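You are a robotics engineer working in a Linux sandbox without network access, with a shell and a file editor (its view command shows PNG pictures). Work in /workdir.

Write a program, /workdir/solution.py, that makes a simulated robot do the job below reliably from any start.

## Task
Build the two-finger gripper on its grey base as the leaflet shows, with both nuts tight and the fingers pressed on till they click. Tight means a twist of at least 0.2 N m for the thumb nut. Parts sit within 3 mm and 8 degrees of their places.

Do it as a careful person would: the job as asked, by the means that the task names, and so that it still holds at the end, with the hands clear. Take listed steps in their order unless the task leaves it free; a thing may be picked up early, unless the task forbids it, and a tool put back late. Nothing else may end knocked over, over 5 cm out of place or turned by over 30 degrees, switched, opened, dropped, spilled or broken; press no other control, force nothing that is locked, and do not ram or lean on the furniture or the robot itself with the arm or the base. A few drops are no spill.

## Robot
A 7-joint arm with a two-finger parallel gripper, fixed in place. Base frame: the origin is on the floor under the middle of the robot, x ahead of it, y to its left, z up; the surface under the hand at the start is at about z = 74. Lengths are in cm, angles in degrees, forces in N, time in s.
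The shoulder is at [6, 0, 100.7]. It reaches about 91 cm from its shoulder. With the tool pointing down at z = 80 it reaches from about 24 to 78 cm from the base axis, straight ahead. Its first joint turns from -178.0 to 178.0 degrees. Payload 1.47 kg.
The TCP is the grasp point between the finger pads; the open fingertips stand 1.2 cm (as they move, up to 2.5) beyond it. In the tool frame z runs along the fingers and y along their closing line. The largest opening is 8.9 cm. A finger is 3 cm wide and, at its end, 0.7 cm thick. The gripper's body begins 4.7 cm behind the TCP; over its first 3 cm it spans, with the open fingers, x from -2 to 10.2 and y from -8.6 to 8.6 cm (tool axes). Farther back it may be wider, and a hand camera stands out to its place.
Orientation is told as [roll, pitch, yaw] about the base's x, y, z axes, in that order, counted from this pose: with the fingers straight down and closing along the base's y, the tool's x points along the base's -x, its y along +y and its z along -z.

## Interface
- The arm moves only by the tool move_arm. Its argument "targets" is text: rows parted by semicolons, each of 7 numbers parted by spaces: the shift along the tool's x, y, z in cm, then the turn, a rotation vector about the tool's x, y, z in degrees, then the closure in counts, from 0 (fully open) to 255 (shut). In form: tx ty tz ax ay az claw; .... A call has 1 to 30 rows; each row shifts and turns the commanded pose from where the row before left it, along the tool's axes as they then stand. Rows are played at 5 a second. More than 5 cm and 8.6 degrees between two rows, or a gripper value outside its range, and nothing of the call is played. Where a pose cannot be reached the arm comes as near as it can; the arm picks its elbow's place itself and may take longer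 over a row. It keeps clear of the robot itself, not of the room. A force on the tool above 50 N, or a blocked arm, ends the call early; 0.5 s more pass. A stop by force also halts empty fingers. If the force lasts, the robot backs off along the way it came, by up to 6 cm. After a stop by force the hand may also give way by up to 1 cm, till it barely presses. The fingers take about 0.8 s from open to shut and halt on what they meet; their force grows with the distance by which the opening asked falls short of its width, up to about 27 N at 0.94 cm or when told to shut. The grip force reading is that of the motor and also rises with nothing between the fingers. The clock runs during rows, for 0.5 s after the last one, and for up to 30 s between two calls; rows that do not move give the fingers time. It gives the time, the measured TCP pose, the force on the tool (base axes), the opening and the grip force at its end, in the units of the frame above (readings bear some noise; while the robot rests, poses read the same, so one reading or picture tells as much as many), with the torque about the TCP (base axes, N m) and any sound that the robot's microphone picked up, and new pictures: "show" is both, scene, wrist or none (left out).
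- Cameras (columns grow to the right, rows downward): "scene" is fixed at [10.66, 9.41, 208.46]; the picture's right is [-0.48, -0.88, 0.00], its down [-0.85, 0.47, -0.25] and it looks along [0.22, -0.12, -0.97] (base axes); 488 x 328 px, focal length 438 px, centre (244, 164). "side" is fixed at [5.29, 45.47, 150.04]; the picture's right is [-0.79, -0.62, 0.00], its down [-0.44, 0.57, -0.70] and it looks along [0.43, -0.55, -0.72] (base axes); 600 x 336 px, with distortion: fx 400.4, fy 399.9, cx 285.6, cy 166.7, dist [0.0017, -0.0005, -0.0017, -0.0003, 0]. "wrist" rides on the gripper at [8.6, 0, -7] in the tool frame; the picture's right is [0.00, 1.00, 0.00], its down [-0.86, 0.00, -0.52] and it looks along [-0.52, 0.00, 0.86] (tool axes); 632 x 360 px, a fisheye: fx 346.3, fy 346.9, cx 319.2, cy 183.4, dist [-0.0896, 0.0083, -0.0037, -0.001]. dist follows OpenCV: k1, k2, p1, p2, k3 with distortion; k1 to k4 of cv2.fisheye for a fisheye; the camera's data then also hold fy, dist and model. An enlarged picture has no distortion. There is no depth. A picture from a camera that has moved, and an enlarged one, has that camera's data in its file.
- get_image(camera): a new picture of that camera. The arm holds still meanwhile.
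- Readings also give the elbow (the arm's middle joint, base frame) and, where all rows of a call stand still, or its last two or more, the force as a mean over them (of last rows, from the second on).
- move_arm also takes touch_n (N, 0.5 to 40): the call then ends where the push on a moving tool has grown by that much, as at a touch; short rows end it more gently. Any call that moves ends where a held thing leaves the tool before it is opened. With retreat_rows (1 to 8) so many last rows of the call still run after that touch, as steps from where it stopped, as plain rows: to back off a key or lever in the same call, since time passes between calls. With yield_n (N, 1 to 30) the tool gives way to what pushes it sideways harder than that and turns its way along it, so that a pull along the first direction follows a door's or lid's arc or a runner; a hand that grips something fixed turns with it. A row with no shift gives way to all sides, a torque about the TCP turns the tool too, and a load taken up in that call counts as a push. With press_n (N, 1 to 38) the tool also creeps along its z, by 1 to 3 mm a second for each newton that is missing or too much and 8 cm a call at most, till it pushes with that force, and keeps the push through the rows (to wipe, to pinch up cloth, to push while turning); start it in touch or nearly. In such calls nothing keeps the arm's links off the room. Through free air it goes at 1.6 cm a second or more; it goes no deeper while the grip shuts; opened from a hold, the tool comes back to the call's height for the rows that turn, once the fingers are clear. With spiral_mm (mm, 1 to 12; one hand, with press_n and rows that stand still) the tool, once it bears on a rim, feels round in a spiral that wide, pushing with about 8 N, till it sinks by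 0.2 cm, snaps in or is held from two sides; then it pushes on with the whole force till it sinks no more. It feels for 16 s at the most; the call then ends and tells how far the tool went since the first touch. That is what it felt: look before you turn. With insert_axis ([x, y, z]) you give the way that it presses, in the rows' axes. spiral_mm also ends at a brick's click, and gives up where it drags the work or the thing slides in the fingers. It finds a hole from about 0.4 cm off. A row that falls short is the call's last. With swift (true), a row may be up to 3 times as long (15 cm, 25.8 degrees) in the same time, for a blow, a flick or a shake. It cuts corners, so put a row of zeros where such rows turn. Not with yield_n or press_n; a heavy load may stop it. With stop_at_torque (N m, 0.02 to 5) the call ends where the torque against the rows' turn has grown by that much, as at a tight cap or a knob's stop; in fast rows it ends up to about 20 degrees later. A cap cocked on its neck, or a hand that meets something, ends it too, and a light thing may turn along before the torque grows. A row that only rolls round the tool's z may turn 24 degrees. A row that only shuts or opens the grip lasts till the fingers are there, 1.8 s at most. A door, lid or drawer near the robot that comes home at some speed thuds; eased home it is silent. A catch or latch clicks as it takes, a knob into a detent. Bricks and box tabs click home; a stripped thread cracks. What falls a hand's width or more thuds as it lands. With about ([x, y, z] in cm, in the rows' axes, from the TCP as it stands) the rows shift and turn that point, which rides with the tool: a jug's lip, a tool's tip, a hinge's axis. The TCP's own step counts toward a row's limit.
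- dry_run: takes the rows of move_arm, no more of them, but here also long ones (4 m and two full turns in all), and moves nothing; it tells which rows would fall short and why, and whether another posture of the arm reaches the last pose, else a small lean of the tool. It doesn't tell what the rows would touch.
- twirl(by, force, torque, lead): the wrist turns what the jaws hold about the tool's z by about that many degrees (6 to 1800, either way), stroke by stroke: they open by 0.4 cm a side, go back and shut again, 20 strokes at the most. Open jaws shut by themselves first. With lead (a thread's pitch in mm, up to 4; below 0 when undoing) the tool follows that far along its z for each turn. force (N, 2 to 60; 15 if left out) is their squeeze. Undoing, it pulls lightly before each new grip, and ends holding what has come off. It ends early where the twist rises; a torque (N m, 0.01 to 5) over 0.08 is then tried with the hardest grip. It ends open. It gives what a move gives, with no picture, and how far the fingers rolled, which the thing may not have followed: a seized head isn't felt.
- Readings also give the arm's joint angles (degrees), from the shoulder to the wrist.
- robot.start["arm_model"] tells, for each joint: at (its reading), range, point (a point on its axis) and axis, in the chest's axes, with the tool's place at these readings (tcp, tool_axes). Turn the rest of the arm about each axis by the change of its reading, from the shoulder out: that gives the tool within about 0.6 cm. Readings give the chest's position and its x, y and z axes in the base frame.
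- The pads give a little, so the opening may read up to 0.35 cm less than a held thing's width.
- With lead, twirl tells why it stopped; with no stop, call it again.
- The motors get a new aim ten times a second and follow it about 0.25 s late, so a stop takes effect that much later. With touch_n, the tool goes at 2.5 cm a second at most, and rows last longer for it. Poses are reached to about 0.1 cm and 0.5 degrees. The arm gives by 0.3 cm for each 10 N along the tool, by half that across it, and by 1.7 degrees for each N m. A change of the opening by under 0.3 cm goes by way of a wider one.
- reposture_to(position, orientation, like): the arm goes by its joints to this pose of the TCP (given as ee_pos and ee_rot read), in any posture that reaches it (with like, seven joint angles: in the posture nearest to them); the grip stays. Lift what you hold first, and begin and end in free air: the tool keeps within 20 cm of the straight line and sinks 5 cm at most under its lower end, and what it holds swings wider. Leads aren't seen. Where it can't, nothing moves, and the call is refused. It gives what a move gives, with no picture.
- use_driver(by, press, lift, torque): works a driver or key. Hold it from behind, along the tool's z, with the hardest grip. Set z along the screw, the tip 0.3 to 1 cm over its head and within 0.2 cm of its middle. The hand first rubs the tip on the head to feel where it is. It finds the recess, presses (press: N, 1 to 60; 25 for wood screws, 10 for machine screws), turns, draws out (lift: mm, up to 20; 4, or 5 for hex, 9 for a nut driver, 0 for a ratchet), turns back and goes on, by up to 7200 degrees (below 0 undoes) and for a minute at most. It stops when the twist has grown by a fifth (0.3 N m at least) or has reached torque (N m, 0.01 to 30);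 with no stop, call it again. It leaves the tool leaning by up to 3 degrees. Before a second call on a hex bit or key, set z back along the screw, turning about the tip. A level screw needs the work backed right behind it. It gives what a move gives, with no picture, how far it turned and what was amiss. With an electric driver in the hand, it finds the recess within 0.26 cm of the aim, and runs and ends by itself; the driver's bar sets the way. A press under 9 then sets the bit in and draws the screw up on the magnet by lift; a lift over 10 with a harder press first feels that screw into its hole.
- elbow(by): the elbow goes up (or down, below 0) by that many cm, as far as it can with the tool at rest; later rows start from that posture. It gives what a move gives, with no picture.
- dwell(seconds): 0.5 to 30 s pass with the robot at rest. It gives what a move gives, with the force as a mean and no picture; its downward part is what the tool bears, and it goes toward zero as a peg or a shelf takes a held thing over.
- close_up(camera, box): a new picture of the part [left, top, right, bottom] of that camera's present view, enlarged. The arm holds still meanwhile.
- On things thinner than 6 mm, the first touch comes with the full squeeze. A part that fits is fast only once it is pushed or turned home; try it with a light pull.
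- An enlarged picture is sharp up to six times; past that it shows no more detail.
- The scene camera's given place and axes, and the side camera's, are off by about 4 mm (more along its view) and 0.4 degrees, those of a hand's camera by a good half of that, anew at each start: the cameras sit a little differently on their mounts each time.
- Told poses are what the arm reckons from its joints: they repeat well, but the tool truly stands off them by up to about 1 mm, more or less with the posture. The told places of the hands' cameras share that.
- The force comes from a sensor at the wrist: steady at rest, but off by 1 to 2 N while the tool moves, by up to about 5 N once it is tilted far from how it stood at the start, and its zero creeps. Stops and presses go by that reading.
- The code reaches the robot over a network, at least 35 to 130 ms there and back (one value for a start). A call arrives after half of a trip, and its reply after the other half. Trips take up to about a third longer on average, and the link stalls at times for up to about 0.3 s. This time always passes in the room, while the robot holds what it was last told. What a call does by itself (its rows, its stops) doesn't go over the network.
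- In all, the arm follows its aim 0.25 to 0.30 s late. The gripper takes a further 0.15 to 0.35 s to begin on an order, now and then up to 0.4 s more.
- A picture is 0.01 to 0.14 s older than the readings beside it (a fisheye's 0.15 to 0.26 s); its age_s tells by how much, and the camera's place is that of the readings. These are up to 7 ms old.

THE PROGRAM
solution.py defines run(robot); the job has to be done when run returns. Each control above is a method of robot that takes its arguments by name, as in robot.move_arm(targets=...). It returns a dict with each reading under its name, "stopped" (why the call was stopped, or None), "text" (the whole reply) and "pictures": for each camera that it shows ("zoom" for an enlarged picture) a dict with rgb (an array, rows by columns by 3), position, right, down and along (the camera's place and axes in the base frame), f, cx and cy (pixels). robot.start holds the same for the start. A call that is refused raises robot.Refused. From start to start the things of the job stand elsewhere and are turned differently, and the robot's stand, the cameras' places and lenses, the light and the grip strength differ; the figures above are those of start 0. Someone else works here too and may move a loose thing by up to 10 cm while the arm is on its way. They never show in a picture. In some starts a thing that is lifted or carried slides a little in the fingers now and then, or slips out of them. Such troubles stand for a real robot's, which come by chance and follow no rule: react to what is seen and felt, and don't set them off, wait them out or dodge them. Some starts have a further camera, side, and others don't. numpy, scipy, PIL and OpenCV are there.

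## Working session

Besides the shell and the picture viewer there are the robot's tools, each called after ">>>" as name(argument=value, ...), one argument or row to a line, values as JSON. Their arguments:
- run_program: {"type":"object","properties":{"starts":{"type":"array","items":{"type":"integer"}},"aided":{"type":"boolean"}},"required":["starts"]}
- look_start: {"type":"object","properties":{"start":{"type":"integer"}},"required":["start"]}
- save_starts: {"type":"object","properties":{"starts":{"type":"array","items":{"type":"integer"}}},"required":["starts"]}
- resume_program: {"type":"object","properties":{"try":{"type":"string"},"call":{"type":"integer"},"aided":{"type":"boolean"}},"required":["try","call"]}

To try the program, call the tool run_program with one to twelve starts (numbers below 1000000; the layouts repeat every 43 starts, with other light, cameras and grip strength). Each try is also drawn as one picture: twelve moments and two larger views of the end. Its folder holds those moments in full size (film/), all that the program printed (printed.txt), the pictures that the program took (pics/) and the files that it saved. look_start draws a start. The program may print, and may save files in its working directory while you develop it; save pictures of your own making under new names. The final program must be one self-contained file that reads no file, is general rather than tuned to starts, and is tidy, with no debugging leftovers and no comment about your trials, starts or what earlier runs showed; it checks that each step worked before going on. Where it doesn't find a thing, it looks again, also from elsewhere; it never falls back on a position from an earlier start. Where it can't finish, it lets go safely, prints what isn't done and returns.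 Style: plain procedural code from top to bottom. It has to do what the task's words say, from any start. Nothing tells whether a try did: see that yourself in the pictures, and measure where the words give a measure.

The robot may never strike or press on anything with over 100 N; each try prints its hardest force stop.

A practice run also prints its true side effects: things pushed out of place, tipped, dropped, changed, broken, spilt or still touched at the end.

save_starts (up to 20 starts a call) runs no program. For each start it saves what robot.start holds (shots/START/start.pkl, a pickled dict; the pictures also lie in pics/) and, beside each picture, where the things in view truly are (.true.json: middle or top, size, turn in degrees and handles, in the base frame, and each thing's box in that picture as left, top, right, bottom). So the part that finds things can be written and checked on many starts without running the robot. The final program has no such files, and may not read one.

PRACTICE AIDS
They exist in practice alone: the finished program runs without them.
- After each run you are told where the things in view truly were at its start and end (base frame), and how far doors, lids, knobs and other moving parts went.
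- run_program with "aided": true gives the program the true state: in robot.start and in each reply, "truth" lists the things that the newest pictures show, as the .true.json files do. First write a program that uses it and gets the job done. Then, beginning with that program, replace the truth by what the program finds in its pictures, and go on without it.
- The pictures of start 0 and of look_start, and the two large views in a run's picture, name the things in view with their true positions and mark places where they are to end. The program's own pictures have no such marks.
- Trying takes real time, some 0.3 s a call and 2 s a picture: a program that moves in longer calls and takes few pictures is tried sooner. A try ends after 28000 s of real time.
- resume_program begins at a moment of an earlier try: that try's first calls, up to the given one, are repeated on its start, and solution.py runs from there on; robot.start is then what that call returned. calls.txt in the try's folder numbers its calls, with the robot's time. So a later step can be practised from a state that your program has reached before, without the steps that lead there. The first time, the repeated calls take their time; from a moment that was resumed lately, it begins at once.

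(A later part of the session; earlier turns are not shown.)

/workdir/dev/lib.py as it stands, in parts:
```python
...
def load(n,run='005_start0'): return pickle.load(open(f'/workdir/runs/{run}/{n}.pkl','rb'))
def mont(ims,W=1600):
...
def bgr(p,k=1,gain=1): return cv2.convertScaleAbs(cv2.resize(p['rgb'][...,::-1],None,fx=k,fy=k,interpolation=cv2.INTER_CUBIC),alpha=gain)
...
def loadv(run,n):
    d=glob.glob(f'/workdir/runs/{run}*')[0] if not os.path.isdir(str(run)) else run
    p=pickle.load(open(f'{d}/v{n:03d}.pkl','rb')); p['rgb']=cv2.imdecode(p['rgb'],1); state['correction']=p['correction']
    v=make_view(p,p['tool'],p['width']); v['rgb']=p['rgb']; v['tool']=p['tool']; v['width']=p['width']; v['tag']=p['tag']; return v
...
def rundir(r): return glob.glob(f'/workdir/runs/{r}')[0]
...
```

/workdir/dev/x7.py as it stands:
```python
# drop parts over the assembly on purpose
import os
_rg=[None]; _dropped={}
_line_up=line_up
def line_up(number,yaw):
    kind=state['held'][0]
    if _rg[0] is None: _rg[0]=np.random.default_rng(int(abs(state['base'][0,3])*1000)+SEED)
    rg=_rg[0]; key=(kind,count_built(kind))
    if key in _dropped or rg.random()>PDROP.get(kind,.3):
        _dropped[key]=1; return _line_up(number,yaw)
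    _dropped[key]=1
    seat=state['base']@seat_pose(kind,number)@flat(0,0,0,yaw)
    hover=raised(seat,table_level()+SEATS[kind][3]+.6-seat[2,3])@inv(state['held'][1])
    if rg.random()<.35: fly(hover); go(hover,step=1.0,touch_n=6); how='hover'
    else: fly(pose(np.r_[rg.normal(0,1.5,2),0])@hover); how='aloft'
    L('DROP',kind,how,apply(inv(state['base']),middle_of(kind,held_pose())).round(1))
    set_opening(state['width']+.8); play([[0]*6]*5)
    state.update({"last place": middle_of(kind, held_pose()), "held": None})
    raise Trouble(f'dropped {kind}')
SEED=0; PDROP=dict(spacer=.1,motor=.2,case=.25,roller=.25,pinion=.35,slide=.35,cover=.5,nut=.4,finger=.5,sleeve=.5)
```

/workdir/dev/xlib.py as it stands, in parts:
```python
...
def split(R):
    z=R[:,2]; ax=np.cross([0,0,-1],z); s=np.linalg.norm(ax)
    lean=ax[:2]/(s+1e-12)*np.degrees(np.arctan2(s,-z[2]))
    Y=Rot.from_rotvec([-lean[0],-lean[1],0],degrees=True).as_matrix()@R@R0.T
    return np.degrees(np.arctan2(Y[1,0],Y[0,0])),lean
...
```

>>> run_program(
  starts=[0,3,6,12,14,16,18,19],
  aided=true,
)

```text
start 0: the program ran to its end; ended at 480 s after 268 calls; force stops 0; side effects: none; picture: runs/027_start0/film.png
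truly, at the start (base frame, cm): gear motor middle [61.8, -15.0, 76.8], turned -93.0 degrees; gear case middle [61.6, 15.8, 74.9], turned 13.0 degrees; brass pinion middle [44.3, -19.1, 75.1], turned -131.0 degrees; slotted cover middle [54.4, -25.8, 75.4], turned -96.0 degrees; spacer tube middle [28.5, 17.3, 75.8], turned 135.0 degrees; guide roller middle [37.7, 23.5, 74.6], turned 5.0 degrees; toothed slide middle [33.6, -36.7, 75.6], turned -146.0 degrees; finger sleeve middle [40.3, -4.2, 75.2], turned -68.0 degrees; spacer tube middle [40.2, 7.3, 75.8], turned -48.0 degrees; guide roller middle [34.7, 17.1, 74.6], turned 66.0 degrees; toothed slide middle [28.3, -13.9, 75.6], turned -42.0 degrees; finger sleeve middle [34.8, 7.1, 75.2], turned -102.0 degrees; thumb nut middle [46.9, 5.2, 75.2], turned 7.0 degrees; gripper finger middle [40.7, -10.7, 77.1], turned -28.0 degrees; thumb nut middle [38.9, 11.8, 75.2], turned -31.0 degrees; gripper finger middle [58.7, -5.3, 77.1], turned -157.0 degrees
truly, at the end (base frame, cm): gear motor middle [48.9, -7.0, 77.8], turned -90.0 degrees; gear case middle [49.0, -7.0, 79.6], turned -90.0 degrees; brass pinion middle [48.9, -7.0, 80.3], turned -90.0 degrees; slotted cover middle [54.4, -25.8, 75.4], turned -96.0 degrees; spacer tube middle [49.0, -1.4, 76.8], turned -166.0 degrees; guide roller middle [49.0, -1.4, 79.8], turned 60.0 degrees; toothed slide middle [33.6, -36.7, 75.6], turned -146.0 degrees; finger sleeve middle [40.3, -4.2, 75.2], turned -68.0 degrees; spacer tube middle [49.0, -12.6, 76.8], turned 147.0 degrees; guide roller middle [49.0, -12.6, 79.8], turned -56.0 degrees; toothed slide middle [50.1, -8.4, 81.2], turned -91.0 degrees; finger sleeve middle [34.8, 7.1, 75.2], turned -102.0 degrees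; thumb nut middle [46.9, 5.2, 75.2], turned 7.0 degrees; gripper finger middle [40.7, -10.7, 77.1], turned -28.0 degrees; thumb nut middle [38.9, 11.8, 75.2], turned -31.0 degrees; gripper finger middle [58.7, -5.3, 77.1], turned -157.0 degrees
Trying again: dropped slide.
Stopped: a slide is nowhere to be seen. Not done: slide, cover, nut, finger, sleeve.

start 3: the program ran to its end; ended at 475 s after 284 calls; force stops 0; side effects: none; picture: runs/027_start3/film.png
truly, at the start (base frame, cm): gear motor middle [41.5, 10.4, 76.8], turned -71.0 degrees; gear case middle [54.1, 16.9, 74.9], turned 177.0 degrees; brass pinion middle [44.3, -33.6, 75.1], turned -140.0 degrees; slotted cover middle [57.1, -33.9, 75.4], turned -88.0 degrees; spacer tube middle [33.1, 23.4, 75.8], turned -177.0 degrees; guide roller middle [41.6, 3.5, 74.6], turned 100.0 degrees; toothed slide middle [43.6, -46.4, 75.6], turned -146.0 degrees; finger sleeve middle [39.4, -16.1, 75.2], turned -68.0 degrees; spacer tube middle [32.1, -20.5, 75.8], turned 20.0 degrees; guide roller middle [56.6, -3.5, 74.6], turned 97.0 degrees; toothed slide middle [36.7, -24.2, 75.6], turned 67.0 degrees; finger sleeve middle [41.9, -0.3, 75.2], turned -58.0 degrees; thumb nut middle [29.3, 15.9, 75.2], turned 54.0 degrees; gripper finger middle [59.3, -9.5, 77.1], turned -94.0 degrees; thumb nut middle [36.9, 17.5, 75.2], turned -67.0 degrees; gripper finger middle [34.4, -14.0, 77.1], turned 49.0 degrees
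truly, at the end (base frame, cm): gear motor middle [36.0, -11.1, 76.1], turned 116.0 degrees; gear case middle [54.1, 16.9, 74.9], turned 177.0 degrees; brass pinion middle [44.3, -33.6, 75.1], turned -140.0 degrees; slotted cover middle [57.1, -33.9, 75.4], turned -88.0 degrees; spacer tube middle [49.0, -6.4, 76.8], turned -178.0 degrees; guide roller middle [41.6, 3.5, 74.6], turned 100.0 degrees; toothed slide middle [43.6, -46.4, 75.6], turned -146.0 degrees; finger sleeve middle [39.4, -16.1, 75.2], turned -68.0 degrees; spacer tube middle [49.0, -17.6, 76.8], turned 4.0 degrees; guide roller middle [56.6, -3.5, 74.6], turned 97.0 degrees; toothed slide middle [36.7, -24.2, 75.6], turned 67.0 degrees; finger sleeve middle [41.9, -0.3, 75.2], turned -58.0 degrees; thumb nut middle [29.3, 15.9, 75.2], turned 54.0 degrees; gripper finger middle [59.3, -9.5, 77.1], turned -94.0 degrees; thumb nut middle [36.9, 17.5, 75.2], turned -67.0 degrees; gripper finger middle [34.0, -14.6, 77.1], turned 61.0 degrees
Trying again: dropped motor.
Trying again: the fingers meet something on the way to the motor.
Trying again: the fingers meet something on the way to the motor.
Trying again: the fingers meet something on the way to the motor.
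Trying again: the fingers meet something on the way to the motor.
Trying again: the fingers meet something on the way to the motor.
Trying again: the fingers meet something on the way to the motor.
Trying again: the fingers meet something on the way to the motor.
Trying again: the fingers meet something on the way to the motor.
Trying again: the fingers meet something on the way to the motor.
Trying again: the fingers meet something on the way to the motor.
Trying again: the fingers meet something on the way to the motor.
Stopped: a motor can't be built in. Not done: motor, case, roller, pinion, slide, cover, nut, finger, sleeve.

start 6: the program ran to its end; ended at 222 s after 157 calls; force stops 0; side effects: grip spacer1 on the floor; picture: runs/027_start6/film.png
truly, at the start (base frame, cm): gear motor middle [43.5, 35.5, 76.8], turned 39.0 degrees; gear case middle [45.5, 56.1, 74.9], turned -49.0 degrees; brass pinion middle [59.3, 34.1, 75.1], turned 142.0 degrees; slotted cover middle [65.9, 38.0, 75.4], turned -55.0 degrees; spacer tube middle [18.5, 42.8, 75.8], turned -53.0 degrees; guide roller middle [56.8, 48.5, 74.6], turned 23.0 degrees; toothed slide middle [70.0, 18.9, 75.6], turned -175.0 degrees; finger sleeve middle [39.3, 28.0, 75.2], turned -42.0 degrees; spacer tube middle [39.7, 65.9, 75.8], turned 140.0 degrees; guide roller middle [32.9, 72.5, 74.6], turned -55.0 degrees; toothed slide middle [38.4, 23.4, 75.6], turned 130.0 degrees; finger sleeve middle [26.9, 41.9, 75.2], turned -40.0 degrees; thumb nut middle [33.9, 60.9, 75.2], turned 158.0 degrees; gripper finger middle [29.2, 47.4, 77.1], turned 66.0 degrees; thumb nut middle [35.2, 48.5, 75.2], turned 84.0 degrees; gripper finger middle [48.2, 24.3, 77.1], turned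 95.0 degrees
truly, at the end (base frame, cm): gear motor middle [43.5, 35.5, 76.8], turned 39.0 degrees; gear case middle [45.5, 56.1, 74.9], turned -49.0 degrees; brass pinion middle [59.3, 34.1, 75.1], turned 142.0 degrees; slotted cover middle [65.9, 38.0, 75.4], turned -55.0 degrees; spacer tube middle [18.5, 42.8, 75.8], turned -53.0 degrees; guide roller middle [56.8, 48.5, 74.6], turned 23.0 degrees; toothed slide middle [70.0, 18.9, 75.6], turned -175.0 degrees; finger sleeve middle [39.3, 28.0, 75.2], turned -42.0 degrees; spacer tube middle [-46.9, 97.5, 0.8], turned -174.0 degrees; guide roller middle [32.9, 72.5, 74.6], turned -55.0 degrees; toothed slide middle [38.4, 23.4, 75.6], turned 130.0 degrees; finger sleeve middle [26.9, 41.9, 75.2], turned -40.0 degrees; thumb nut middle [33.9, 60.9, 75.2], turned 158.0 degrees; gripper finger middle [29.2, 47.4, 77.1], turned 66.0 degrees; thumb nut middle [35.2, 48.5, 75.2], turned 84.0 degrees; gripper finger middle [48.2, 24.3, 77.1], turned 95.0 degrees
Trying again: dropped spacer.
Stopped: a spacer is nowhere to be seen. Not done: spacer, motor, case, roller, pinion, slide, cover, nut, finger, sleeve.

start 12: the program ran to its end; ended at 617 s after 383 calls; force stops 0; side effects: none; picture: runs/027_start12/film.png
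truly, at the start (base frame, cm): gear motor middle [15.3, 67.5, 76.8], turned 1.0 degrees; gear case middle [27.8, 60.6, 74.9], turned -27.0 degrees; brass pinion middle [36.3, 25.6, 75.1], turned -4.0 degrees; slotted cover middle [49.3, 22.6, 75.4], turned -47.0 degrees; spacer tube middle [23.8, 45.8, 75.8], turned -174.0 degrees; guide roller middle [7.9, 43.5, 74.6], turned -45.0 degrees; toothed slide middle [58.4, 25.6, 75.6], turned -100.0 degrees; finger sleeve middle [25.6, 37.3, 75.2], turned -11.0 degrees; spacer tube middle [-5.3, 50.6, 75.8], turned -48.0 degrees; guide roller middle [37.8, 52.8, 74.6], turned -73.0 degrees; toothed slide middle [51.3, 41.0, 75.6], turned 170.0 degrees; finger sleeve middle [19.9, 51.8, 75.2], turned -43.0 degrees; thumb nut middle [11.6, 53.3, 75.2], turned 25.0 degrees; gripper finger middle [42.9, 47.7, 77.1], turned 74.0 degrees; thumb nut middle [12.8, 28.4, 75.2], turned -148.0 degrees; gripper finger middle [55.8, 9.4, 77.1], turned -90.0 degrees
truly, at the end (base frame, cm): gear motor middle [36.1, 40.4, 77.8], turned 45.0 degrees; gear case middle [36.1, 40.3, 79.5], turned -45.0 degrees; brass pinion middle [36.3, 25.6, 75.1], turned -4.0 degrees; slotted cover middle [49.3, 22.6, 75.4], turned -47.0 degrees; spacer tube middle [32.1, 44.3, 76.8], turned -113.0 degrees; guide roller middle [7.9, 43.5, 74.6], turned -45.0 degrees; toothed slide middle [58.4, 25.6, 75.6], turned -100.0 degrees; finger sleeve middle [25.6, 37.3, 75.2], turned -11.0 degrees; spacer tube middle [40.0, 36.3, 76.8], turned 177.0 degrees; guide roller middle [13.9, 55.1, 74.9], turned -117.0 degrees; toothed slide middle [51.3, 41.0, 75.6], turned 170.0 degrees; finger sleeve middle [19.9, 51.8, 75.2], turned -43.0 degrees; thumb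 nut middle [11.3, 53.4, 75.2], turned 28.0 degrees; gripper finger middle [42.9, 47.7, 77.1], turned 74.0 degrees; thumb nut middle [12.8, 28.4, 75.2], turned -148.0 degrees; gripper finger middle [55.8, 9.4, 77.1], turned -90.0 degrees
Trying again: dropped roller.
Trying again: the roller has slipped out of the fingers.
Trying again: the fingers meet something on the way to the roller.
Trying again: the fingers meet something on the way to the roller.
Trying again: the fingers meet something on the way to the roller.
Trying again: the fingers meet something on the way to the roller.
Trying again: the fingers meet something on the way to the roller.
Trying again: the fingers meet something on the way to the roller.
Trying again: the fingers meet something on the way to the roller.
Trying again: the fingers meet something on the way to the roller.
Trying again: the fingers meet something on the way to the roller.
Trying again: the fingers meet something on the way to the roller.
Trying again: the fingers meet something on the way to the roller.
Trying again: the fingers meet something on the way to the roller.
Trying again: the fingers meet something on the way to the roller.
Trying again: the fingers meet something on the way to the roller.
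Stopped: a roller can't be built in. Not done: roller, pinion, slide, cover, nut, finger, sleeve.

start 14: the program ran to its end; ended at 505 s after 304 calls; force stops 0; side effects: none; picture: runs/027_start14/film.png
truly, at the start (base frame, cm): gear motor middle [29.8, 49.7, 76.8], turned -50.0 degrees; gear case middle [33.7, 58.4, 74.9], turned -53.0 degrees; brass pinion middle [26.9, 41.5, 75.1], turned 163.0 degrees; slotted cover middle [64.4, 21.8, 75.4], turned -47.0 degrees; spacer tube middle [34.3, 37.3, 75.8], turned 159.0 degrees; guide roller middle [55.9, 17.4, 74.6], turned -73.0 degrees; toothed slide middle [50.4, 11.8, 75.6], turned -123.0 degrees; finger sleeve middle [32.3, 26.3, 75.2], turned -13.0 degrees; spacer tube middle [8.8, 48.9, 75.8], turned 5.0 degrees; guide roller middle [21.5, 49.0, 74.6], turned 120.0 degrees; toothed slide middle [55.5, 41.4, 75.6], turned -21.0 degrees; finger sleeve middle [39.5, 27.7, 75.2], turned -73.0 degrees; thumb nut middle [38.0, 47.7, 75.2], turned 101.0 degrees; gripper finger middle [44.9, 28.3, 77.1], turned -126.0 degrees; thumb nut middle [15.1, 42.4, 75.2], turned 140.0 degrees; gripper finger middle [46.7, 53.1, 77.1], turned -77.0 degrees
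truly, at the end (base frame, cm): gear motor middle [46.6, 36.8, 77.8], turned 136.0 degrees; gear case middle [46.7, 36.8, 79.5], turned -45.0 degrees; brass pinion middle [48.3, 35.9, 80.3], turned 45.0 degrees; slotted cover middle [64.4, 21.8, 75.4], turned -47.0 degrees; spacer tube middle [50.7, 32.8, 76.8], turned 9.0 degrees; guide roller middle [50.6, 32.8, 79.8], turned -146.0 degrees; toothed slide middle [50.4, 11.8, 75.6], turned -123.0 degrees; finger sleeve middle [32.3, 26.3, 75.2], turned -13.0 degrees; spacer tube middle [42.7, 40.8, 76.8], turned 66.0 degrees; guide roller middle [42.7, 40.7, 79.8], turned 167.0 degrees; toothed slide middle [55.7, 41.5, 75.6], turned -30.0 degrees; finger sleeve middle [39.5, 27.7, 75.2], turned -73.0 degrees; thumb nut middle [38.0, 47.7, 75.2], turned 101.0 degrees; gripper finger middle [44.9, 28.3, 77.1], turned -126.0 degrees; thumb nut middle [15.1, 42.4, 75.2], turned 140.0 degrees; gripper finger middle [46.7, 53.1, 77.1], turned -77.0 degrees
Trying again: the motor is no longer where it was.
Trying again: dropped case.
Trying again: the fingers meet something on the way to the case.
Trying again: dropped pinion.
Stopped: a pinion is nowhere to be seen. Not done: pinion, slide, cover, nut, finger, sleeve.

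start 16: the program ran to its end; ended at 638 s after 346 calls; force stops 0; side effects: none; picture: runs/027_start16/film.png
truly, at the start (base frame, cm): gear motor middle [27.3, 59.0, 76.8], turned 5.0 degrees; gear case middle [42.3, 62.5, 74.9], turned -41.0 degrees; brass pinion middle [57.2, 18.1, 75.1], turned 104.0 degrees; slotted cover middle [69.5, 34.2, 75.4], turned -47.0 degrees; spacer tube middle [28.8, 50.5, 75.8], turned -3.0 degrees; guide roller middle [45.5, 24.2, 74.6], turned -67.0 degrees; toothed slide middle [59.8, 30.8, 75.6], turned 115.0 degrees; finger sleeve middle [34.3, 55.2, 75.2], turned -74.0 degrees; spacer tube middle [25.6, 36.4, 75.8], turned 33.0 degrees; guide roller middle [33.3, 70.4, 74.6], turned 146.0 degrees; toothed slide middle [59.1, 46.5, 75.6], turned 24.0 degrees; finger sleeve middle [34.9, 41.3, 75.2], turned -39.0 degrees; thumb nut middle [18.8, 63.5, 75.2], turned 117.0 degrees; gripper finger middle [41.9, 29.0, 77.1], turned 154.0 degrees; thumb nut middle [23.5, 42.6, 75.2], turned 9.0 degrees; gripper finger middle [40.1, 50.8, 77.1], turned -11.0 degrees
truly, at the end (base frame, cm): gear motor middle [46.7, 43.9, 77.8], turned 45.0 degrees; gear case middle [46.7, 43.9, 79.5], turned 135.0 degrees; brass pinion middle [46.6, 43.9, 80.3], turned -135.0 degrees; slotted cover middle [69.5, 34.2, 75.4], turned -47.0 degrees; spacer tube middle [42.7, 47.8, 76.8], turned 72.0 degrees; guide roller middle [42.7, 47.8, 79.8], turned 99.0 degrees; toothed slide middle [50.3, 43.7, 81.2], turned -44.0 degrees; finger sleeve middle [34.3, 55.2, 75.2], turned -74.0 degrees; spacer tube middle [50.7, 39.9, 76.8], turned -102.0 degrees; guide roller middle [50.6, 39.8, 79.8], turned 17.0 degrees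; toothed slide middle [46.4, 41.9, 80.8], turned 136.0 degrees; finger sleeve middle [34.9, 41.3, 75.2], turned -39.0 degrees; thumb nut middle [18.8, 63.5, 75.2], turned 117.0 degrees; gripper finger middle [41.9, 29.0, 77.1], turned 154.0 degrees; thumb nut middle [23.5, 42.6, 75.2], turned 9.0 degrees; gripper finger middle [40.1, 50.8, 77.1], turned -11.0 degrees
Trying again: dropped case.
Trying again: the fingers meet something on the way to the case.
Trying again: dropped slide.
Stopped: a slide is nowhere to be seen. Not done: slide, cover, nut, finger, sleeve.

start 18: the program ran to its end; ended at 2031 s after 1145 calls; force stops 0; side effects: none; picture: runs/027_start18/film.png
truly, at the start (base frame, cm): gear motor middle [44.5, 15.7, 76.8], turned 84.0 degrees; gear case middle [29.4, 50.8, 74.9], turned -44.0 degrees; brass pinion middle [42.0, 47.0, 75.1], turned -122.0 degrees; slotted cover middle [57.8, 16.4, 75.4], turned -56.0 degrees; spacer tube middle [54.0, 33.8, 75.8], turned -49.0 degrees; guide roller middle [23.3, 34.7, 74.6], turned -144.0 degrees; toothed slide middle [70.1, 20.7, 75.6], turned -106.0 degrees; finger sleeve middle [41.4, 24.4, 75.2], turned -49.0 degrees; spacer tube middle [13.8, 45.4, 75.8], turned -52.0 degrees; guide roller middle [41.6, 7.5, 74.6], turned -160.0 degrees; toothed slide middle [62.9, 27.1, 75.6], turned 69.0 degrees; finger sleeve middle [29.6, 29.4, 75.2], turned -40.0 degrees; thumb nut middle [38.3, 28.0, 75.2], turned -146.0 degrees; gripper finger middle [27.6, 23.1, 77.1], turned 92.0 degrees; thumb nut middle [30.7, 18.3, 75.2], turned 131.0 degrees; gripper finger middle [37.5, 20.6, 77.1], turned -108.0 degrees
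truly, at the end (base frame, cm): gear motor middle [46.7, 29.7, 77.8], turned 45.0 degrees; gear case middle [46.7, 29.7, 79.5], turned 135.0 degrees; brass pinion middle [46.7, 29.7, 80.3], turned 135.0 degrees; slotted cover middle [57.8, 16.4, 75.4], turned -56.0 degrees; spacer tube middle [50.7, 25.7, 76.8], turned -141.0 degrees; guide roller middle [42.7, 33.6, 79.8], turned 23.0 degrees; toothed slide middle [46.4, 27.6, 80.8], turned 135.0 degrees; finger sleeve middle [41.4, 24.4, 75.2], turned -49.0 degrees; spacer tube middle [42.7, 33.7, 76.8], turned 52.0 degrees; guide roller middle [50.6, 25.7, 79.8], turned 140.0 degrees; toothed slide middle [47.5, 30.4, 81.3], turned -47.0 degrees; finger sleeve middle [29.6, 29.4, 75.2], turned -40.0 degrees; thumb nut middle [38.3, 28.0, 75.2], turned -146.0 degrees; gripper finger middle [27.6, 23.1, 77.1], turned 92.0 degrees; thumb nut middle [30.7, 18.3, 75.2], turned 131.0 degrees; gripper finger middle [37.5, 20.6, 77.1], turned -108.0 degrees
Trying again: dropped spacer.
Trying again: the spacer has slipped out of the fingers.
Trying again: the spacer is no longer where it was.
Trying again: the spacer is no longer where it was.
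Trying again: the spacer has slipped out of the fingers.
Trying again: dropped roller.
Trying again: dropped slide.
Trying again: the slide is out of reach.
Trying again: the slide is out of reach.
Trying again: the slide is out of reach.
Trying again: the slide is out of reach.
Trying again: the slide is out of reach.
Trying again: the slide is out of reach.
Trying again: the slide is out of reach.
Trying again: the slide is out of reach.
Trying again: the slide is out of reach.
Trying again: the slide is out of reach.
Trying again: the slide is out of reach.
Trying again: the slide is out of reach.
Trying again: the slide is out of reach.
Trying again: the slide is out of reach.
Stopped: a slide can't be built in. Not done: slide, cover, nut, finger, sleeve.

start 19: the program ran to its end; ended at 642 s after 369 calls; force stops 0; side effects: none; picture: runs/027_start19/film.png
truly, at the start (base frame, cm): gear motor middle [28.3, 49.2, 76.8], turned -52.0 degrees; gear case middle [33.3, 67.0, 74.9], turned -153.0 degrees; brass pinion middle [25.3, 20.9, 75.1], turned 61.0 degrees; slotted cover middle [57.9, 29.8, 75.4], turned -72.0 degrees; spacer tube middle [50.9, 41.6, 75.8], turned -15.0 degrees; guide roller middle [19.9, 53.0, 74.6], turned 50.0 degrees; toothed slide middle [46.8, 18.1, 75.6], turned -6.0 degrees; finger sleeve middle [27.9, 25.9, 75.2], turned -7.0 degrees; spacer tube middle [35.9, 48.1, 75.8], turned -3.0 degrees; guide roller middle [40.0, 45.2, 74.6], turned 166.0 degrees; toothed slide middle [46.9, 8.7, 75.6], turned 151.0 degrees; finger sleeve middle [26.2, 39.6, 75.2], turned -18.0 degrees; thumb nut middle [35.1, 26.1, 75.2], turned 48.0 degrees; gripper finger middle [33.0, 40.9, 77.1], turned -117.0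 degrees; thumb nut middle [22.6, 44.7, 75.2], turned 6.0 degrees; gripper finger middle [60.1, 2.5, 77.1], turned 37.0 degrees
truly, at the end (base frame, cm): gear motor middle [43.2, 33.2, 77.8], turned 135.0 degrees; gear case middle [43.1, 33.3, 79.5], turned 135.0 degrees; brass pinion middle [43.2, 33.2, 80.3], turned -45.0 degrees; slotted cover middle [43.6, 33.8, 82.6], turned 136.0 degrees; spacer tube middle [47.1, 29.3, 76.8], turned -165.0 degrees; guide roller middle [39.2, 37.2, 79.8], turned 106.0 degrees; toothed slide middle [43.5, 35.3, 80.8], turned -45.0 degrees; finger sleeve middle [27.9, 25.9, 75.2], turned -7.0 degrees; spacer tube middle [39.1, 37.2, 76.8], turned 72.0 degrees; guide roller middle [47.1, 29.3, 79.8], turned 32.0 degrees; toothed slide middle [42.9, 31.2, 80.8], turned 135.0 degrees; finger sleeve middle [26.2, 39.6, 75.2], turned -18.0 degrees; thumb nut middle [35.1, 26.1, 75.2], turned 48.0 degrees; gripper finger middle [33.0, 40.9, 77.1], turned -117.0 degrees; thumb nut middle [22.6, 44.7, 75.2], turned 6.0 degrees; gripper finger middle [60.1, 2.5, 77.1], turned 37.0 degrees
Trying again: dropped slide.
Trying again: the slide has slipped out of the fingers.
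Trying again: dropped cover.
Stopped: a cover is nowhere to be seen. Not done: cover, nut, finger, sleeve.
```

```bash
cd /workdir
cat > dev/lg.sh <<'E'
#!/bin/bash
# lg.sh run : compact log
grep -v 'plan_grasp\|move 1 ' /workdir/runs/$1/log.txt | sed 's/ q3.*q7 [-0-9]*//; s/ M \[[^]]*\]//; s/{.touch_n.: \([0-9.]*\)}/T\1/; s/  */ /g' | cut -c1-${W:-150}
E
chmod +x dev/lg.sh; dev/lg.sh 027_start3 | grep -A48 "DROP" | grep -v "repo\| fit " | head -48; echo; dev/lg.sh 027_start12 | grep -A75 "DROP" | grep -v "repo\| fit " | head -64
```

```text
[100 t161] DROP motor aloft [-0.9 -4.3 12.7]
[101 t162] . move 2 -0.92 -4.34 13.91 F [-0.24, 0.29, -0.76] w 4.95 g 0.1 
[102 t164] . move 5 -0.92 -4.33 13.91 F [-0.2, 0.27, -0.12] w 4.95 g 0.0 
[102 t164] TROUBLE dropped motor
[102 t164] TRUTH motor [ -0.84 -13.1 2.16] yaw -154.1 tilt 90 [74.0, 78.2]
[103 t165] . move 3 -0.92 -4.33 13.91 F [-0.16, 0.32, -0.12] w 4.95 g 0.0 
[103 t165] find_again motor
[104 t167] . move 2 -0.92 -4.33 13.91 F [-0.15, 0.33, -0.12] w 8.88 g 0.0 
[113 t175] search motor tilt 0 3 views [0.28, 0.27, 0.15, 0.13] [ 0.1 -12.5 3. ]
[113 t175] search motor tilt 90 3 views [0.68, 0.51, 0.3, 0.26] [ -0.9 -13. 2.1]
[113 t175] TRUTH motor [ -0.84 -13.1 2.16] yaw -154.1 tilt 90 [74.0, 78.2]
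[113 t175] take motor
[113 t175] -> -0.57 -12.87 4.04 | 7.0 -29.4 26.3 4.22 [0. 0. 2.] False lean 30 stretch 17.5 danger 420
[115 t183] . move 2 -0.60 -12.89 12.94 F [-0.35, -0.37, 0.19] w 5.61 g 0.1 
[116 t183] search motor v 33 [0.78, 0.58, 0.22, 0.21] [ 0.05 -0.01 -0.06]
[116 t183] -> -0.56 -12.82 3.98 | 7.0 -29.4 26.2 4.22 [0. 0. 2.] False lean 30 stretch 17.6 danger 430
[116 t183] reach_for motor
[117 t187] . move 7 T6 -0.58 -12.81 8.14 F [-0.41, -0.33, 0.18] w 5.61 g 0.0 
[118 t188] . move 16 T5 -0.57 -12.72 7.70 F [-0.3, -0.1, 0.9] w 5.61 g 0.1 stopped in row 4: touch
[118 t188] TROUBLE the fingers meet something on the way to the motor
[118 t188] TRUTH motor [ -0.84 -13.1 2.16] yaw -154.1 tilt 90 [74.0, 78.2]
[119 t190] . move 5 -0.64 -12.84 12.92 F [-0.69, -0.33, 0.27] w 5.61 g 0.0 
[119 t190] find_again motor
[120 t192] . move 2 -0.63 -12.84 12.92 F [-0.65, -0.36, 0.15] w 8.88 g 0.0 
[129 t201] search motor tilt 0 3 views [0.28, 0.27, 0.12, 0.1] [ -0.1 -12.5 2.7]
[129 t201] search motor tilt 90 3 views [0.67, 0.51, 0.25, 0.21] [ -0.9 -13. 2.1]
[129 t201] TRUTH motor [ -0.84 -13.1 2.16] yaw -154.1 tilt 90 [74.0, 78.2]
[129 t201] take motor
[129 t201] -> -0.60 -12.82 4.04 | 7.0 -29.4 26.2 4.22 [0. 0. 2.] False lean 30 stretch 17.5 danger 426
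[131 t210] . move 2 -0.60 -12.84 12.94 F [-0.35, -0.39, 0.28] w 5.61 g 0.0 
[132 t210] search motor v 37 [0.78, 0.54, 0.23, 0.18] [-0.03 -0.02 -0.07]
[132 t210] -> -0.58 -12.85 3.97 | 7.0 -29.4 26.2 4.22 [0. 0. 2.] False lean 30 stretch 17.5 danger 428
[132 t210] reach_for motor
[133 t213] . move 7 T6 -0.58 -12.81 8.11 F [-0.63, -0.2, 0.3] w 5.61 g 0.1 
[134 t214] . move 16 T5 -0.52 -12.85 7.72 F [-0.5, 0.1, 0.8] w 5.61 g 0.7 stopped in row 3: touch
[134 t214] TROUBLE the fingers meet something on the way to the motor
[134 t214] TRUTH motor [ -0.84 -13.1 2.16] yaw -154.1 tilt 90 [74.0, 78.2]
[135 t216] . move 5 -0.55 -12.86 12.91 F [-0.72, -0.25, 0.41] w 5.61 g 0.0 
[135 t216] find_again motor
[136 t218] . move 2 -0.54 -12.86 12.91 F [-0.65, -0.21, 0.19] w 8.88 g 0.1 

[128 t212] DROP roller aloft [-8.2 -0.5 10.6]
[129 t213] . move 2 -8.24 -0.52 12.81 F [-0.22, -0.14, -0.18] w 2.65 g 0.0 heard: thud
[130 t215] . move 5 -8.24 -0.52 12.82 F [-0.22, -0.13, -0.14] w 2.65 g 0.0 
[130 t215] TROUBLE dropped roller
[130 t215] TRUTH roller [-22.03 -17.6 0.68] yaw -0.0 tilt 0 [74.0, 75.2]
[130 t215] TRUTH roller [-14.95 -0.64 0.98] yaw -90.0 tilt 90 [74.0, 75.9]
[131 t216] . move 3 -8.24 -0.52 12.82 F [-0.24, -0.14, -0.14] w 2.65 g 0.0 
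[131 t216] find_again roller
[132 t218] . move 2 -8.24 -0.52 12.81 F [-0.27, -0.13, -0.14] w 8.87 g 0.1 
[141 t228] search roller tilt 0 3 views [0.33, 0.26, 0.24, 0.22] [-15. -0.8 0.6]
[141 t228] search roller tilt 90 3 views [0.76, 0.73, 0.49, 0.45] [-15.1 -0.7 0.9]
[141 t228] TRUTH roller [-22.03 -17.6 0.68] yaw -0.0 tilt 0 [74.0, 75.2]
[141 t228] TRUTH roller [-14.95 -0.64 0.98] yaw -90.0 tilt 90 [74.0, 75.9]
[141 t228] take roller
[141 t228] -> -15.59 -0.71 3.05 | -0.0 -30.0 -0.0 1.86 [0. 0. 0.6] False lean 30 stretch 53.2 danger 4
[143 t234] . move 2 -15.63 -0.72 12.91 F [-0.49, -0.12, -0.4] w 3.2 g 0.0 
[144 t234] search roller v 40 [0.83, 0.71, 0.31, 0.26] [0.04 0.01 0.01]
[144 t234] -> -15.57 -0.68 3.05 | 0.1 -30.0 0.3 1.86 [0. 0. 0.6] False lean 30 stretch 53.1 danger 4
[144 t234] reach_for roller
[145 t238] . move 10 T6 -15.63 -0.73 5.70 F [-0.41, -0.13, -0.25] w 3.2 g 0.1 
[146 t241] . move 12 T5 -15.67 -0.76 3.03 F [-0.44, -0.21, -0.41] w 3.2 g 0.0 
[148 t242] . move 2 -15.62 -0.68 3.05 F [-0.52, -0.19, -0.47] w 1.84 g 27.9 
[148 t242] put_down
[148 t242] plan_put_down
[148 t242] -> -19.70 6.64 2.57 | 72.0 25.3 -125.2 lean 60 part tilt 0 danger 10
[149 t245] . move 8 -15.59 -0.80 13.10 F [-0.61, -0.36, 0.15] w 0.0 g 21.3 stopped in row 8: the held thing left the tool
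[149 t245] TROUBLE the roller has slipped out of the fingers
[149 t245] TRUTH roller [-22.03 -17.6 0.68] yaw -0.0 tilt 0 [74.0, 75.2]
[149 t245] TRUTH roller [-25.98 -5.15 0.98] yaw -72.0 tilt 90 [73.7, 76.2]
[150 t246] . move 3 -15.59 -0.80 13.09 F [-0.4, -0.1, -0.46] w 0.0 g 21.5 
[150 t246] find_again roller
[151 t248] . move 2 -15.59 -0.80 13.09 F [-0.4, -0.07, -0.43] w 8.87 g 0.2 
[160 t258] search roller tilt 0 3 views [0.39, 0.26, 0.25, 0.22] [-26. -5.1 0.8]
[160 t258] search roller tilt 90 3 views [0.76, 0.68, 0.53, 0.48] [-26.1 -5.2 1. ]
[160 t258] TRUTH roller [-22.03 -17.6 0.68] yaw -0.0 tilt 0 [74.0, 75.2]
[160 t258] TRUTH roller [-25.98 -5.15 0.98] yaw -72.0 tilt 90 [73.7, 76.2]
[160 t258] take roller
[160 t258] -> -26.20 -5.22 3.02 | 3.6 -21.8 18.4 1.86 [0. 0. 0.6] False lean 22 stretch 51.8 danger 558
[162 t263] . move 2 -26.20 -5.24 12.91 F [-0.23, -0.09, -0.52] w 3.26 g 0.1 
[163 t263] search roller v 45 [0.85, 0.69, 0.25, 0.23] [ 0.01 0.01 -0.08]
[163 t263] -> -26.20 -5.21 3.02 | 3.5 -21.8 17.9 1.86 [0. 0. 0.6] False lean 22 stretch 51.9 danger 558
[163 t263] reach_for roller
[164 t268] . move 10 T6 -26.23 -5.23 5.68 F [-0.31, -0.23, -0.31] w 3.26 g 0.1 
[165 t269] . move 12 T5 -26.21 -5.20 5.31 F [-0.4, -0.3, 0.1] w 3.26 g 0.3 stopped in row 4: touch
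[165 t269] TROUBLE the fingers meet something on the way to the roller
[165 t269] TRUTH roller [-22.03 -17.6 0.68] yaw -0.0 tilt 0 [74.0, 75.2]
[165 t269] TRUTH roller [-25.98 -5.15 0.98] yaw -72.0 tilt 90 [73.7, 76.2]
[166 t271] . move 6 -26.22 -5.26 12.97 F [-0.42, -0.19, -0.04] w 3.26 g 0.0 
[166 t271] find_again roller
[167 t272] . move 2 -26.23 -5.24 12.92 F [-0.34, -0.17, -0.15] w 8.87 g 0.1 
[176 t283] search roller tilt 0 3 views [0.75, 0.75, 0.38, 0.2] [-22.2 -17.7 0.6]
[176 t283] search roller tilt 90 3 views [0.82, 0.8, 0.49, 0.47] [-26.1 -5.2 1. ]
[176 t283] TRUTH roller [-22.03 -17.6 0.68] yaw -0.0 tilt 0 [74.0, 75.2]
[176 t283] TRUTH roller [-25.98 -5.15 0.98] yaw -72.0 tilt 90 [73.7, 76.2]
[176 t283] take roller
[176 t283] -> -25.59 -5.00 3.07 | -42.0 -6.7 -156.8 1.86 [0. 0. 0.6] False lean 30 stretch 45.5 danger 507
[178 t290] . move 2 -25.58 -4.99 12.97 F [-0.12, -0.1, -0.13] w 3.2 g 0.0 
[179 t290] search roller v 49 [0.85, 0.73, 0.26, 0.24] [ 0.02 -0.04 -0.1 ]
[179 t290] -> -25.55 -5.01 3.05 | -42.0 -6.8 -156.7 1.86 [0. 0. 0.6] False lean 30 stretch 45.5 danger 503
[179 t290] reach_for roller
[180 t294] . move 10 T6 -25.59 -5.03 5.83 F [-0.11, 0.11, -0.26] w 3.2 g 0.0 
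[181 t296] . move 12 T5 -25.58 -4.95 4.99 F [-0.1, -0.2, -0.1] w 3.2 g 0.0 stopped in row 5: touch
[181 t296] TROUBLE the fingers meet something on the way to the roller
```

```bash
cd /workdir; W=125 dev/lg.sh 027_start18 | awk '/DROP spacer/{p=1} /take motor/{p=0} p' | grep -v "repo\| fit \|search spacer tilt 0\|find_again\|reach_for\|plan_put\|TRUTH spacer \[ *-\?[2-9][0-9]" | grep -v "move 2 " | sed 's/ F \[[^]]*\]//' | head -100
```

```text
[60 t90] DROP spacer aloft [ 5.3 1. 11.9]
[62 t93] . move 5 5.31 1.00 14.49 w 2.38 g 0.0 
[62 t93] TROUBLE dropped spacer
[62 t93] TRUTH spacer [ 3.4 12.82 0.89] yaw -170.6 tilt 90 [73.9, 75.7]
[63 t94] . move 3 5.31 1.00 14.49 w 2.38 g 0.0 
[73 t106] search spacer tilt 90 3 views [0.8, 0.8, 0.76, 0.76] [ 3.5 12.8 0.7]
[73 t106] TRUTH spacer [ 3.4 12.82 0.89] yaw -170.6 tilt 90 [73.9, 75.7]
[73 t106] take spacer
[73 t106] -> 3.38 13.48 2.93 | 10.0 11.6 -81.1 1.6 [0. 0. 2.3] False lean 14 stretch 51.1 danger 0
[76 t112] search spacer v 23 [0.77, 0.77, 0.76, 0.08] [-0.11 -0.01 -0.1 ]
[76 t112] -> 3.31 13.39 2.93 | 9.9 11.6 -80.9 1.6 [0. 0. 2.3] False lean 14 stretch 51.0 danger 0
[77 t116] . move 10 T6 3.26 13.32 5.29 w 2.9 g 0.2 
[78 t119] . move 10 T5 3.30 13.35 2.90 w 2.9 g 0.1 
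[80 t121] put_down
[80 t121] -> 35.48 -5.55 3.06 | 13.2 9.5 -60.2 lean 15 part tilt 90 danger 0
[81 t123] . move 8 3.30 13.42 13.08 w 1.58 g 28.6 
[82 t125] TROUBLE the spacer has slipped out of the fingers
[83 t126] . move 3 35.49 -5.52 13.04 w 0.0 g 20.4 stopped in row 1: the held thing left the tool
[93 t140] search spacer tilt 90 3 views [0.77, 0.77, 0.72, 0.72] [ 42.2 -10.4 0.7]
[93 t140] take spacer
[93 t140] -> 42.54 -10.66 2.64 | 0.0 0.0 147.4 1.6 [0. 0. 2.3] False lean 0 stretch 55.8 danger 0
[96 t147] search spacer v 28 [0.82, 0.78, 0.78, 0.26] [ 0. 0.14 -0.05]
[96 t147] -> 42.44 -10.55 2.64 | 0.0 0.0 147.2 1.6 [0. 0. 2.3] False lean 0 stretch 55.8 danger 0
[97 t152] . move 10 T6 42.40 -10.54 4.93 w 2.9 g 0.1 
[98 t154] . move 10 T5 42.42 -10.52 2.66 w 2.9 g 0.1 
[100 t156] put_down
[100 t156] -> 40.64 -9.00 3.26 | -79.2 25.9 124.3 lean 65 part tilt 0 danger 0
[101 t159] . move 8 42.40 -10.49 12.82 w 1.55 g 28.3 
[101 t159] detour 1
[102 t160] detour 1
[104 t166] . move 11 T5 40.62 -8.97 4.73 w 1.55 g 28.0 
[105 t170] . move 15 T3 40.65 -8.92 3.17 w 1.55 g 27.9 stopped in row 13: touch
[107 t173] . move 7 40.63 -9.01 12.46 w 2.57 g 0.0 
[107 t173] take spacer
[107 t173] -> 42.00 -10.00 4.54 | -0.0 -0.0 -141.2 1.6 [0. 0. 2.] True lean 0 stretch 55.8 danger 0
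[107 t173] detour 1
[108 t176] detour 1
[111 t179] search spacer v 30 [0.21] [ 1.31 -0.59 -0.01]
[111 t179] TROUBLE the spacer is no longer where it was
[112 t180] . move 3 42.05 -10.02 12.53 w 2.97 g 0.1 
[122 t193] search spacer tilt 90 3 views [0.86, 0.86, 0.83, 0.82] [ 43.1 -11. 0.7]
[122 t193] take spacer
[122 t193] -> 43.46 -11.29 2.64 | 0.0 0.0 140.1 1.6 [0. 0. 2.3] False lean 0 stretch 56.1 danger 0
[125 t200] search spacer v 34 [0.81, 0.81, 0.81, 0.79] [-0.04 0.1 -0.11]
[125 t200] -> 43.36 -11.25 2.64 | 0.0 0.0 139.9 1.6 [0. 0. 2.3] False lean 0 stretch 56.1 danger 0
[126 t205] . move 10 T6 43.41 -11.26 4.93 w 2.97 g 0.0 
[127 t208] . move 10 T5 43.41 -11.26 2.58 w 2.97 g 0.1 
[129 t209] put_down
[129 t209] -> 40.73 -9.07 3.31 | -79.2 25.9 124.3 lean 65 part tilt 0 danger 0
[130 t212] . move 8 43.42 -11.22 12.75 w 1.55 g 28.5 
[130 t212] detour 1
[131 t213] detour 1
[133 t220] . move 11 T5 40.70 -9.06 4.81 w 1.55 g 28.4 
[134 t223] . move 15 T3 40.72 -9.01 3.26 w 1.55 g 27.9 stopped in row 13: touch
[136 t226] . move 7 40.66 -9.05 12.41 w 2.57 g 0.1 
[136 t226] take spacer
[136 t226] -> 42.00 -10.00 4.54 | 0.0 0.0 158.8 1.6 [0. 0. 2.] True lean 0 stretch 55.8 danger 0
[136 t226] detour 1
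[137 t228] detour 1
[140 t231] search spacer v 36 [0.15] [ 0.28 -1.6 0.05]
[140 t231] TROUBLE the spacer is no longer where it was
[141 t233] . move 3 41.95 -9.97 12.56 w 2.97 g 0.1 
[151 t244] search spacer tilt 90 3 views [0.86, 0.85, 0.84, 0.83] [ 43.2 -11.1 0.7]
[151 t244] take spacer
[151 t244] -> 43.57 -11.33 2.64 | 0.0 0.0 -37.4 1.6 [0. 0. 2.3] False lean 0 stretch 56.2 danger 0
[154 t249] search spacer v 40 [0.8, 0.8, 0.79, 0.27] [0. 0.08 0.17]
[154 t249] -> 43.51 -11.27 2.64 | 0.0 0.0 -37.8 1.6 [0. 0. 2.3] False lean 0 stretch 56.2 danger 0
[155 t254] . move 10 T6 43.53 -11.29 5.19 w 2.97 g 0.1 
[156 t257] . move 11 T5 43.56 -11.26 2.63 w 2.97 g 0.0 
[158 t258] put_down
[158 t258] -> 42.50 -10.16 2.70 | -6.1 2.3 -41.2 lean 6 part tilt 90 danger 380
[159 t260] . move 7 43.48 -11.24 12.61 w 1.55 g 28.0 
[161 t266] . move 11 T5 42.54 -10.17 4.17 w 1.55 g 27.7 
[162 t269] . move 15 T3 42.59 -10.13 2.74 w 1.55 g 27.9 stopped in row 12: touch
[164 t273] . move 7 42.56 -10.09 12.68 w 2.57 g 0.1 
[164 t273] take spacer
[164 t273] -> 42.25 -10.22 3.02 | -7.9 -21.0 -40.7 1.6 [0. 0. 2.3] False lean 22 stretch 54.8 danger 0
[167 t276] search spacer v 42 [0.8, 0.79, 0.79, 0.18] [0.13 0.01 0.07]
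[167 t276] -> 42.33 -10.13 3.02 | -8.0 -21.0 -41.3 1.6 [0. 0. 2.3] False lean 22 stretch 55.1 danger 0
[168 t280] . move 10 T6 42.39 -10.06 5.62 w 2.97 g 0.1 
[169 t283] . move 11 T5 42.35 -10.08 3.04 w 2.97 g 0.1 
[171 t285] put_down
[171 t285] -> 42.33 -10.21 3.07 | -18.4 -15.9 -66.5 lean 23 part tilt 90 danger 341
[172 t288] . move 7 42.35 -10.06 13.07 w 0.0 g 21.9 heard: thud
[172 t288] TROUBLE the spacer has slipped out of the fingers
[173 t288] . move 3 42.34 -10.08 13.02 w 0.0 g 23.1 stopped in row 1: the held thing left the tool
[183 t303] search spacer tilt 90 3 views [0.78, 0.78, 0.75, 0.74] [ 52.2 -17.5 0.7]
[183 t303] take spacer
[183 t303] -> 52.16 -17.43 3.05 | -9.6 -29.0 -35.7 1.6 [0. 0. 2.3] False lean 30 stretch 56.1 danger 2
[186 t309] search spacer v 47 [0.79, 0.79, 0.73, 0.2] [ 0.11 0.04 -0. ]
[186 t309] -> 51.49 -16.79 3.05 | -9.6 -29.0 -36.0 1.6 [0. 0. 2.3] False lean 30 stretch 56.0 danger 2
[187 t313] . move 10 T6 51.44 -16.76 5.48 w 2.87 g 0.1 
[188 t316] . move 11 T5 51.50 -16.80 3.07 w 2.87 g 0.1 
[190 t318] put_down
[190 t318] -> 40.11 -8.61 2.79 | -73.5 24.0 127.1 lean 60 part tilt 0 danger 0
[191 t320] . move 8 51.45 -16.77 13.23 w 1.55 g 27.8 
[191 t320] detour 1
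[192 t324] detour 1
[194 t331] . move 11 T5 40.07 -8.59 4.28 w 1.55 g 27.4 
[195 t334] . move 15 T3 40.08 -8.57 2.88 w 1.55 g 28.1 stopped in row 12: touch
```

```bash
cd /workdir/dev; cat > /tmp/t.py <<'E'
exec(open('/workdir/dev/lib.py').read())
import re
ims=[]
for s in (0,16,18,14,19):
    d=rundir(f'027_start{s}'); vs=[]
    for f in sorted(glob.glob(d+'/v*.pkl')):
        p=pickle.load(open(f,'rb'))
        if p['tag']=='inspect_seat': vs.append(int(f[-7:-4]))
    L=open(d+'/log.txt').read().split('\n'); k=[l for l in L if 'DROP' in l][-1].split()[3]
    print(s,k,vs[-9:],[l.split('TRUTH')[1] for l in L if 'TRUTH '+k in l][-2:])
    v=loadv(d,vs[-2]); ims.append(cv2.resize(bgr(v),(380,380),interpolation=cv2.INTER_AREA))
cv2.imwrite('/tmp/a.png',mont(ims,1900))
E
python /tmp/t.py; for s in 14 16; do W=130 ./lg.sh 027_start$s | awk '/DROP case/{p=1} /take roller/{p=0} p' | grep -v "repo\| fit \|move 2 \|search" | sed 's/ F \[[^]]*\]//' | head -24; done
```

```text
0 slide [69, 70, 71, 72, 73, 74, 75, 76, 77] [' slide [ 29.66 -15.21   1.74] yaw -55.8 tilt 0 [74.0, 77.2]', ' slide [1.29 1.17 7.34] yaw -0.8 tilt 31 [79.1, 83.3]']
16 slide [83, 84, 85, 86, 87, 88, 89, 90, 91] [' slide [2.56 2.49 7.22] yaw 0.7 tilt 66 [79.1, 83.3]', ' slide [ 1.06 -1.53  6.82] yaw -179.3 tilt 0 [79.2, 82.4]']
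18 slide [103, 104, 105, 106, 107, 108, 109, 110, 111] [' slide [ 1.3  -1.58  6.89] yaw -179.7 tilt 0 [79.2, 82.4]', ' slide [0.09 1.17 7.39] yaw -1.7 tilt 42 [79.5, 83.1]']
14 pinion [75, 76, 77, 78, 79, 80, 81, 82, 83] [' pinion [1.62 0.41 6.32] yaw 90.1 tilt 0 [79.2, 81.5]', ' pinion [1.62 0.41 6.32] yaw 90.1 tilt 0 [79.2, 81.5]']
19 cover [86, 87, 88, 89, 90, 91, 92, 93, 94] [' cover [0.05 0.8  8.76] yaw -178.9 tilt 6 [81.7, 83.5]', ' cover [0.05 0.8  8.76] yaw -178.9 tilt 6 [81.7, 83.5]']
[127 t216] DROP case aloft [-0.8 0.6 10.9]
[129 t219] . move 5 -0.89 0.61 12.53 w 6.44 g 0.1 
[129 t219] TROUBLE dropped case
[129 t219] TRUTH case [-0.12 5.27 1.82] yaw -177.8 tilt 19 [74.0, 77.6]
[130 t221] . move 3 -0.89 0.61 12.53 w 6.44 g 0.2 
[130 t221] find_again case
[140 t230] TRUTH case [-0.12 5.27 1.82] yaw -177.8 tilt 19 [74.0, 77.6]
[140 t230] take case
[140 t230] -> -0.28 8.01 3.62 | 2.7 14.1 2.1 0.34 [ 0. -2.7 0.8] False lean 14 stretch 54.8 danger 368
[143 t236] -> -0.89 7.77 3.65 | 57.9 1.2 -168.0 0.34 [ 0. -2.7 0.8] False lean 38 stretch 55.9 danger 386
[143 t236] detour 1
[144 t240] detour 1
[147 t244] -> -0.15 7.90 3.73 | 57.0 9.9 -166.0 0.34 [ 0. -2.7 0.8] False lean 38 stretch 53.3 danger 429
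[147 t244] reach_for case
[148 t248] . move 10 T6 -0.15 7.67 5.97 w 1.63 g 0.0 
[149 t251] . move 10 T5 -0.11 7.85 4.54 w 1.63 g 0.0 stopped in row 8: touch
[149 t251] TROUBLE the fingers meet something on the way to the case
[149 t251] TRUTH case [-0.12 5.27 1.82] yaw -177.8 tilt 19 [74.0, 77.6]
[150 t253] . move 7 -0.14 7.84 13.09 w 1.63 g 0.1 
[150 t253] find_again case
[160 t264] TRUTH case [-0.12 5.27 1.82] yaw -177.8 tilt 19 [74.0, 77.6]
[160 t264] take case
[160 t264] -> -0.30 8.13 3.57 | -0.3 14.0 2.6 0.34 [ 0. -2.7 0.8] False lean 14 stretch 56.2 danger 375
[163 t270] -> -0.29 7.67 3.75 | 2.7 14.1 2.0 0.34 [ 0. -2.7 0.8] False lean 14 stretch 54.4 danger 377
[125 t222] DROP case aloft [ 2.3 3.1 10.9]
[127 t225] . move 5 2.35 3.00 12.55 w 6.57 g 0.0 
[127 t225] TROUBLE dropped case
[127 t225] TRUTH case [0.79 6.69 2.02] yaw -1.5 tilt 1 [75.0, 77.0]
[128 t227] . move 3 2.35 3.00 12.55 w 6.57 g 0.1 
[128 t227] find_again case
[138 t240] TRUTH case [0.79 6.69 2.02] yaw -1.5 tilt 1 [75.0, 77.0]
[138 t240] take case
[138 t240] -> 1.21 9.65 2.84 | 0.0 0.0 -1.3 0.34 [ 0. -2.7 0.8] False lean 0 stretch 61.8 danger 0
[141 t245] -> 1.06 9.28 3.19 | 0.0 0.0 -1.3 0.34 [ 0. -2.7 0.8] False lean 0 stretch 61.5 danger 2
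[141 t245] reach_for case
[142 t250] . move 10 T6 1.05 9.18 5.28 w 1.63 g 0.1 
[143 t252] . move 9 T5 1.05 9.24 4.19 w 1.63 g 0.1 stopped in row 6: touch
[143 t252] TROUBLE the fingers meet something on the way to the case
[143 t252] TRUTH case [0.79 6.69 2.02] yaw -1.5 tilt 1 [75.0, 77.1]
[144 t254] . move 7 1.07 9.26 12.57 w 1.63 g 0.1 
[144 t254] find_again case
[154 t268] TRUTH case [0.79 6.69 2.02] yaw -1.5 tilt 1 [75.0, 77.0]
[154 t268] take case
[154 t268] -> 0.99 9.38 4.02 | 0.0 0.0 178.6 0.34 [ 0. -2.7 0.8] False lean 0 stretch 61.6 danger 0
[157 t276] -> 1.03 9.29 4.35 | 0.1 -3.8 178.6 0.34 [ 0. -2.7 0.8] False lean 2 stretch 60.5 danger 0
[157 t276] reach_for case
[158 t280] . move 9 T6 1.06 9.19 6.48 w 1.63 g 0.0 
[159 t283] . move 10 T5 1.03 9.28 4.38 w 1.63 g 0.1 
```

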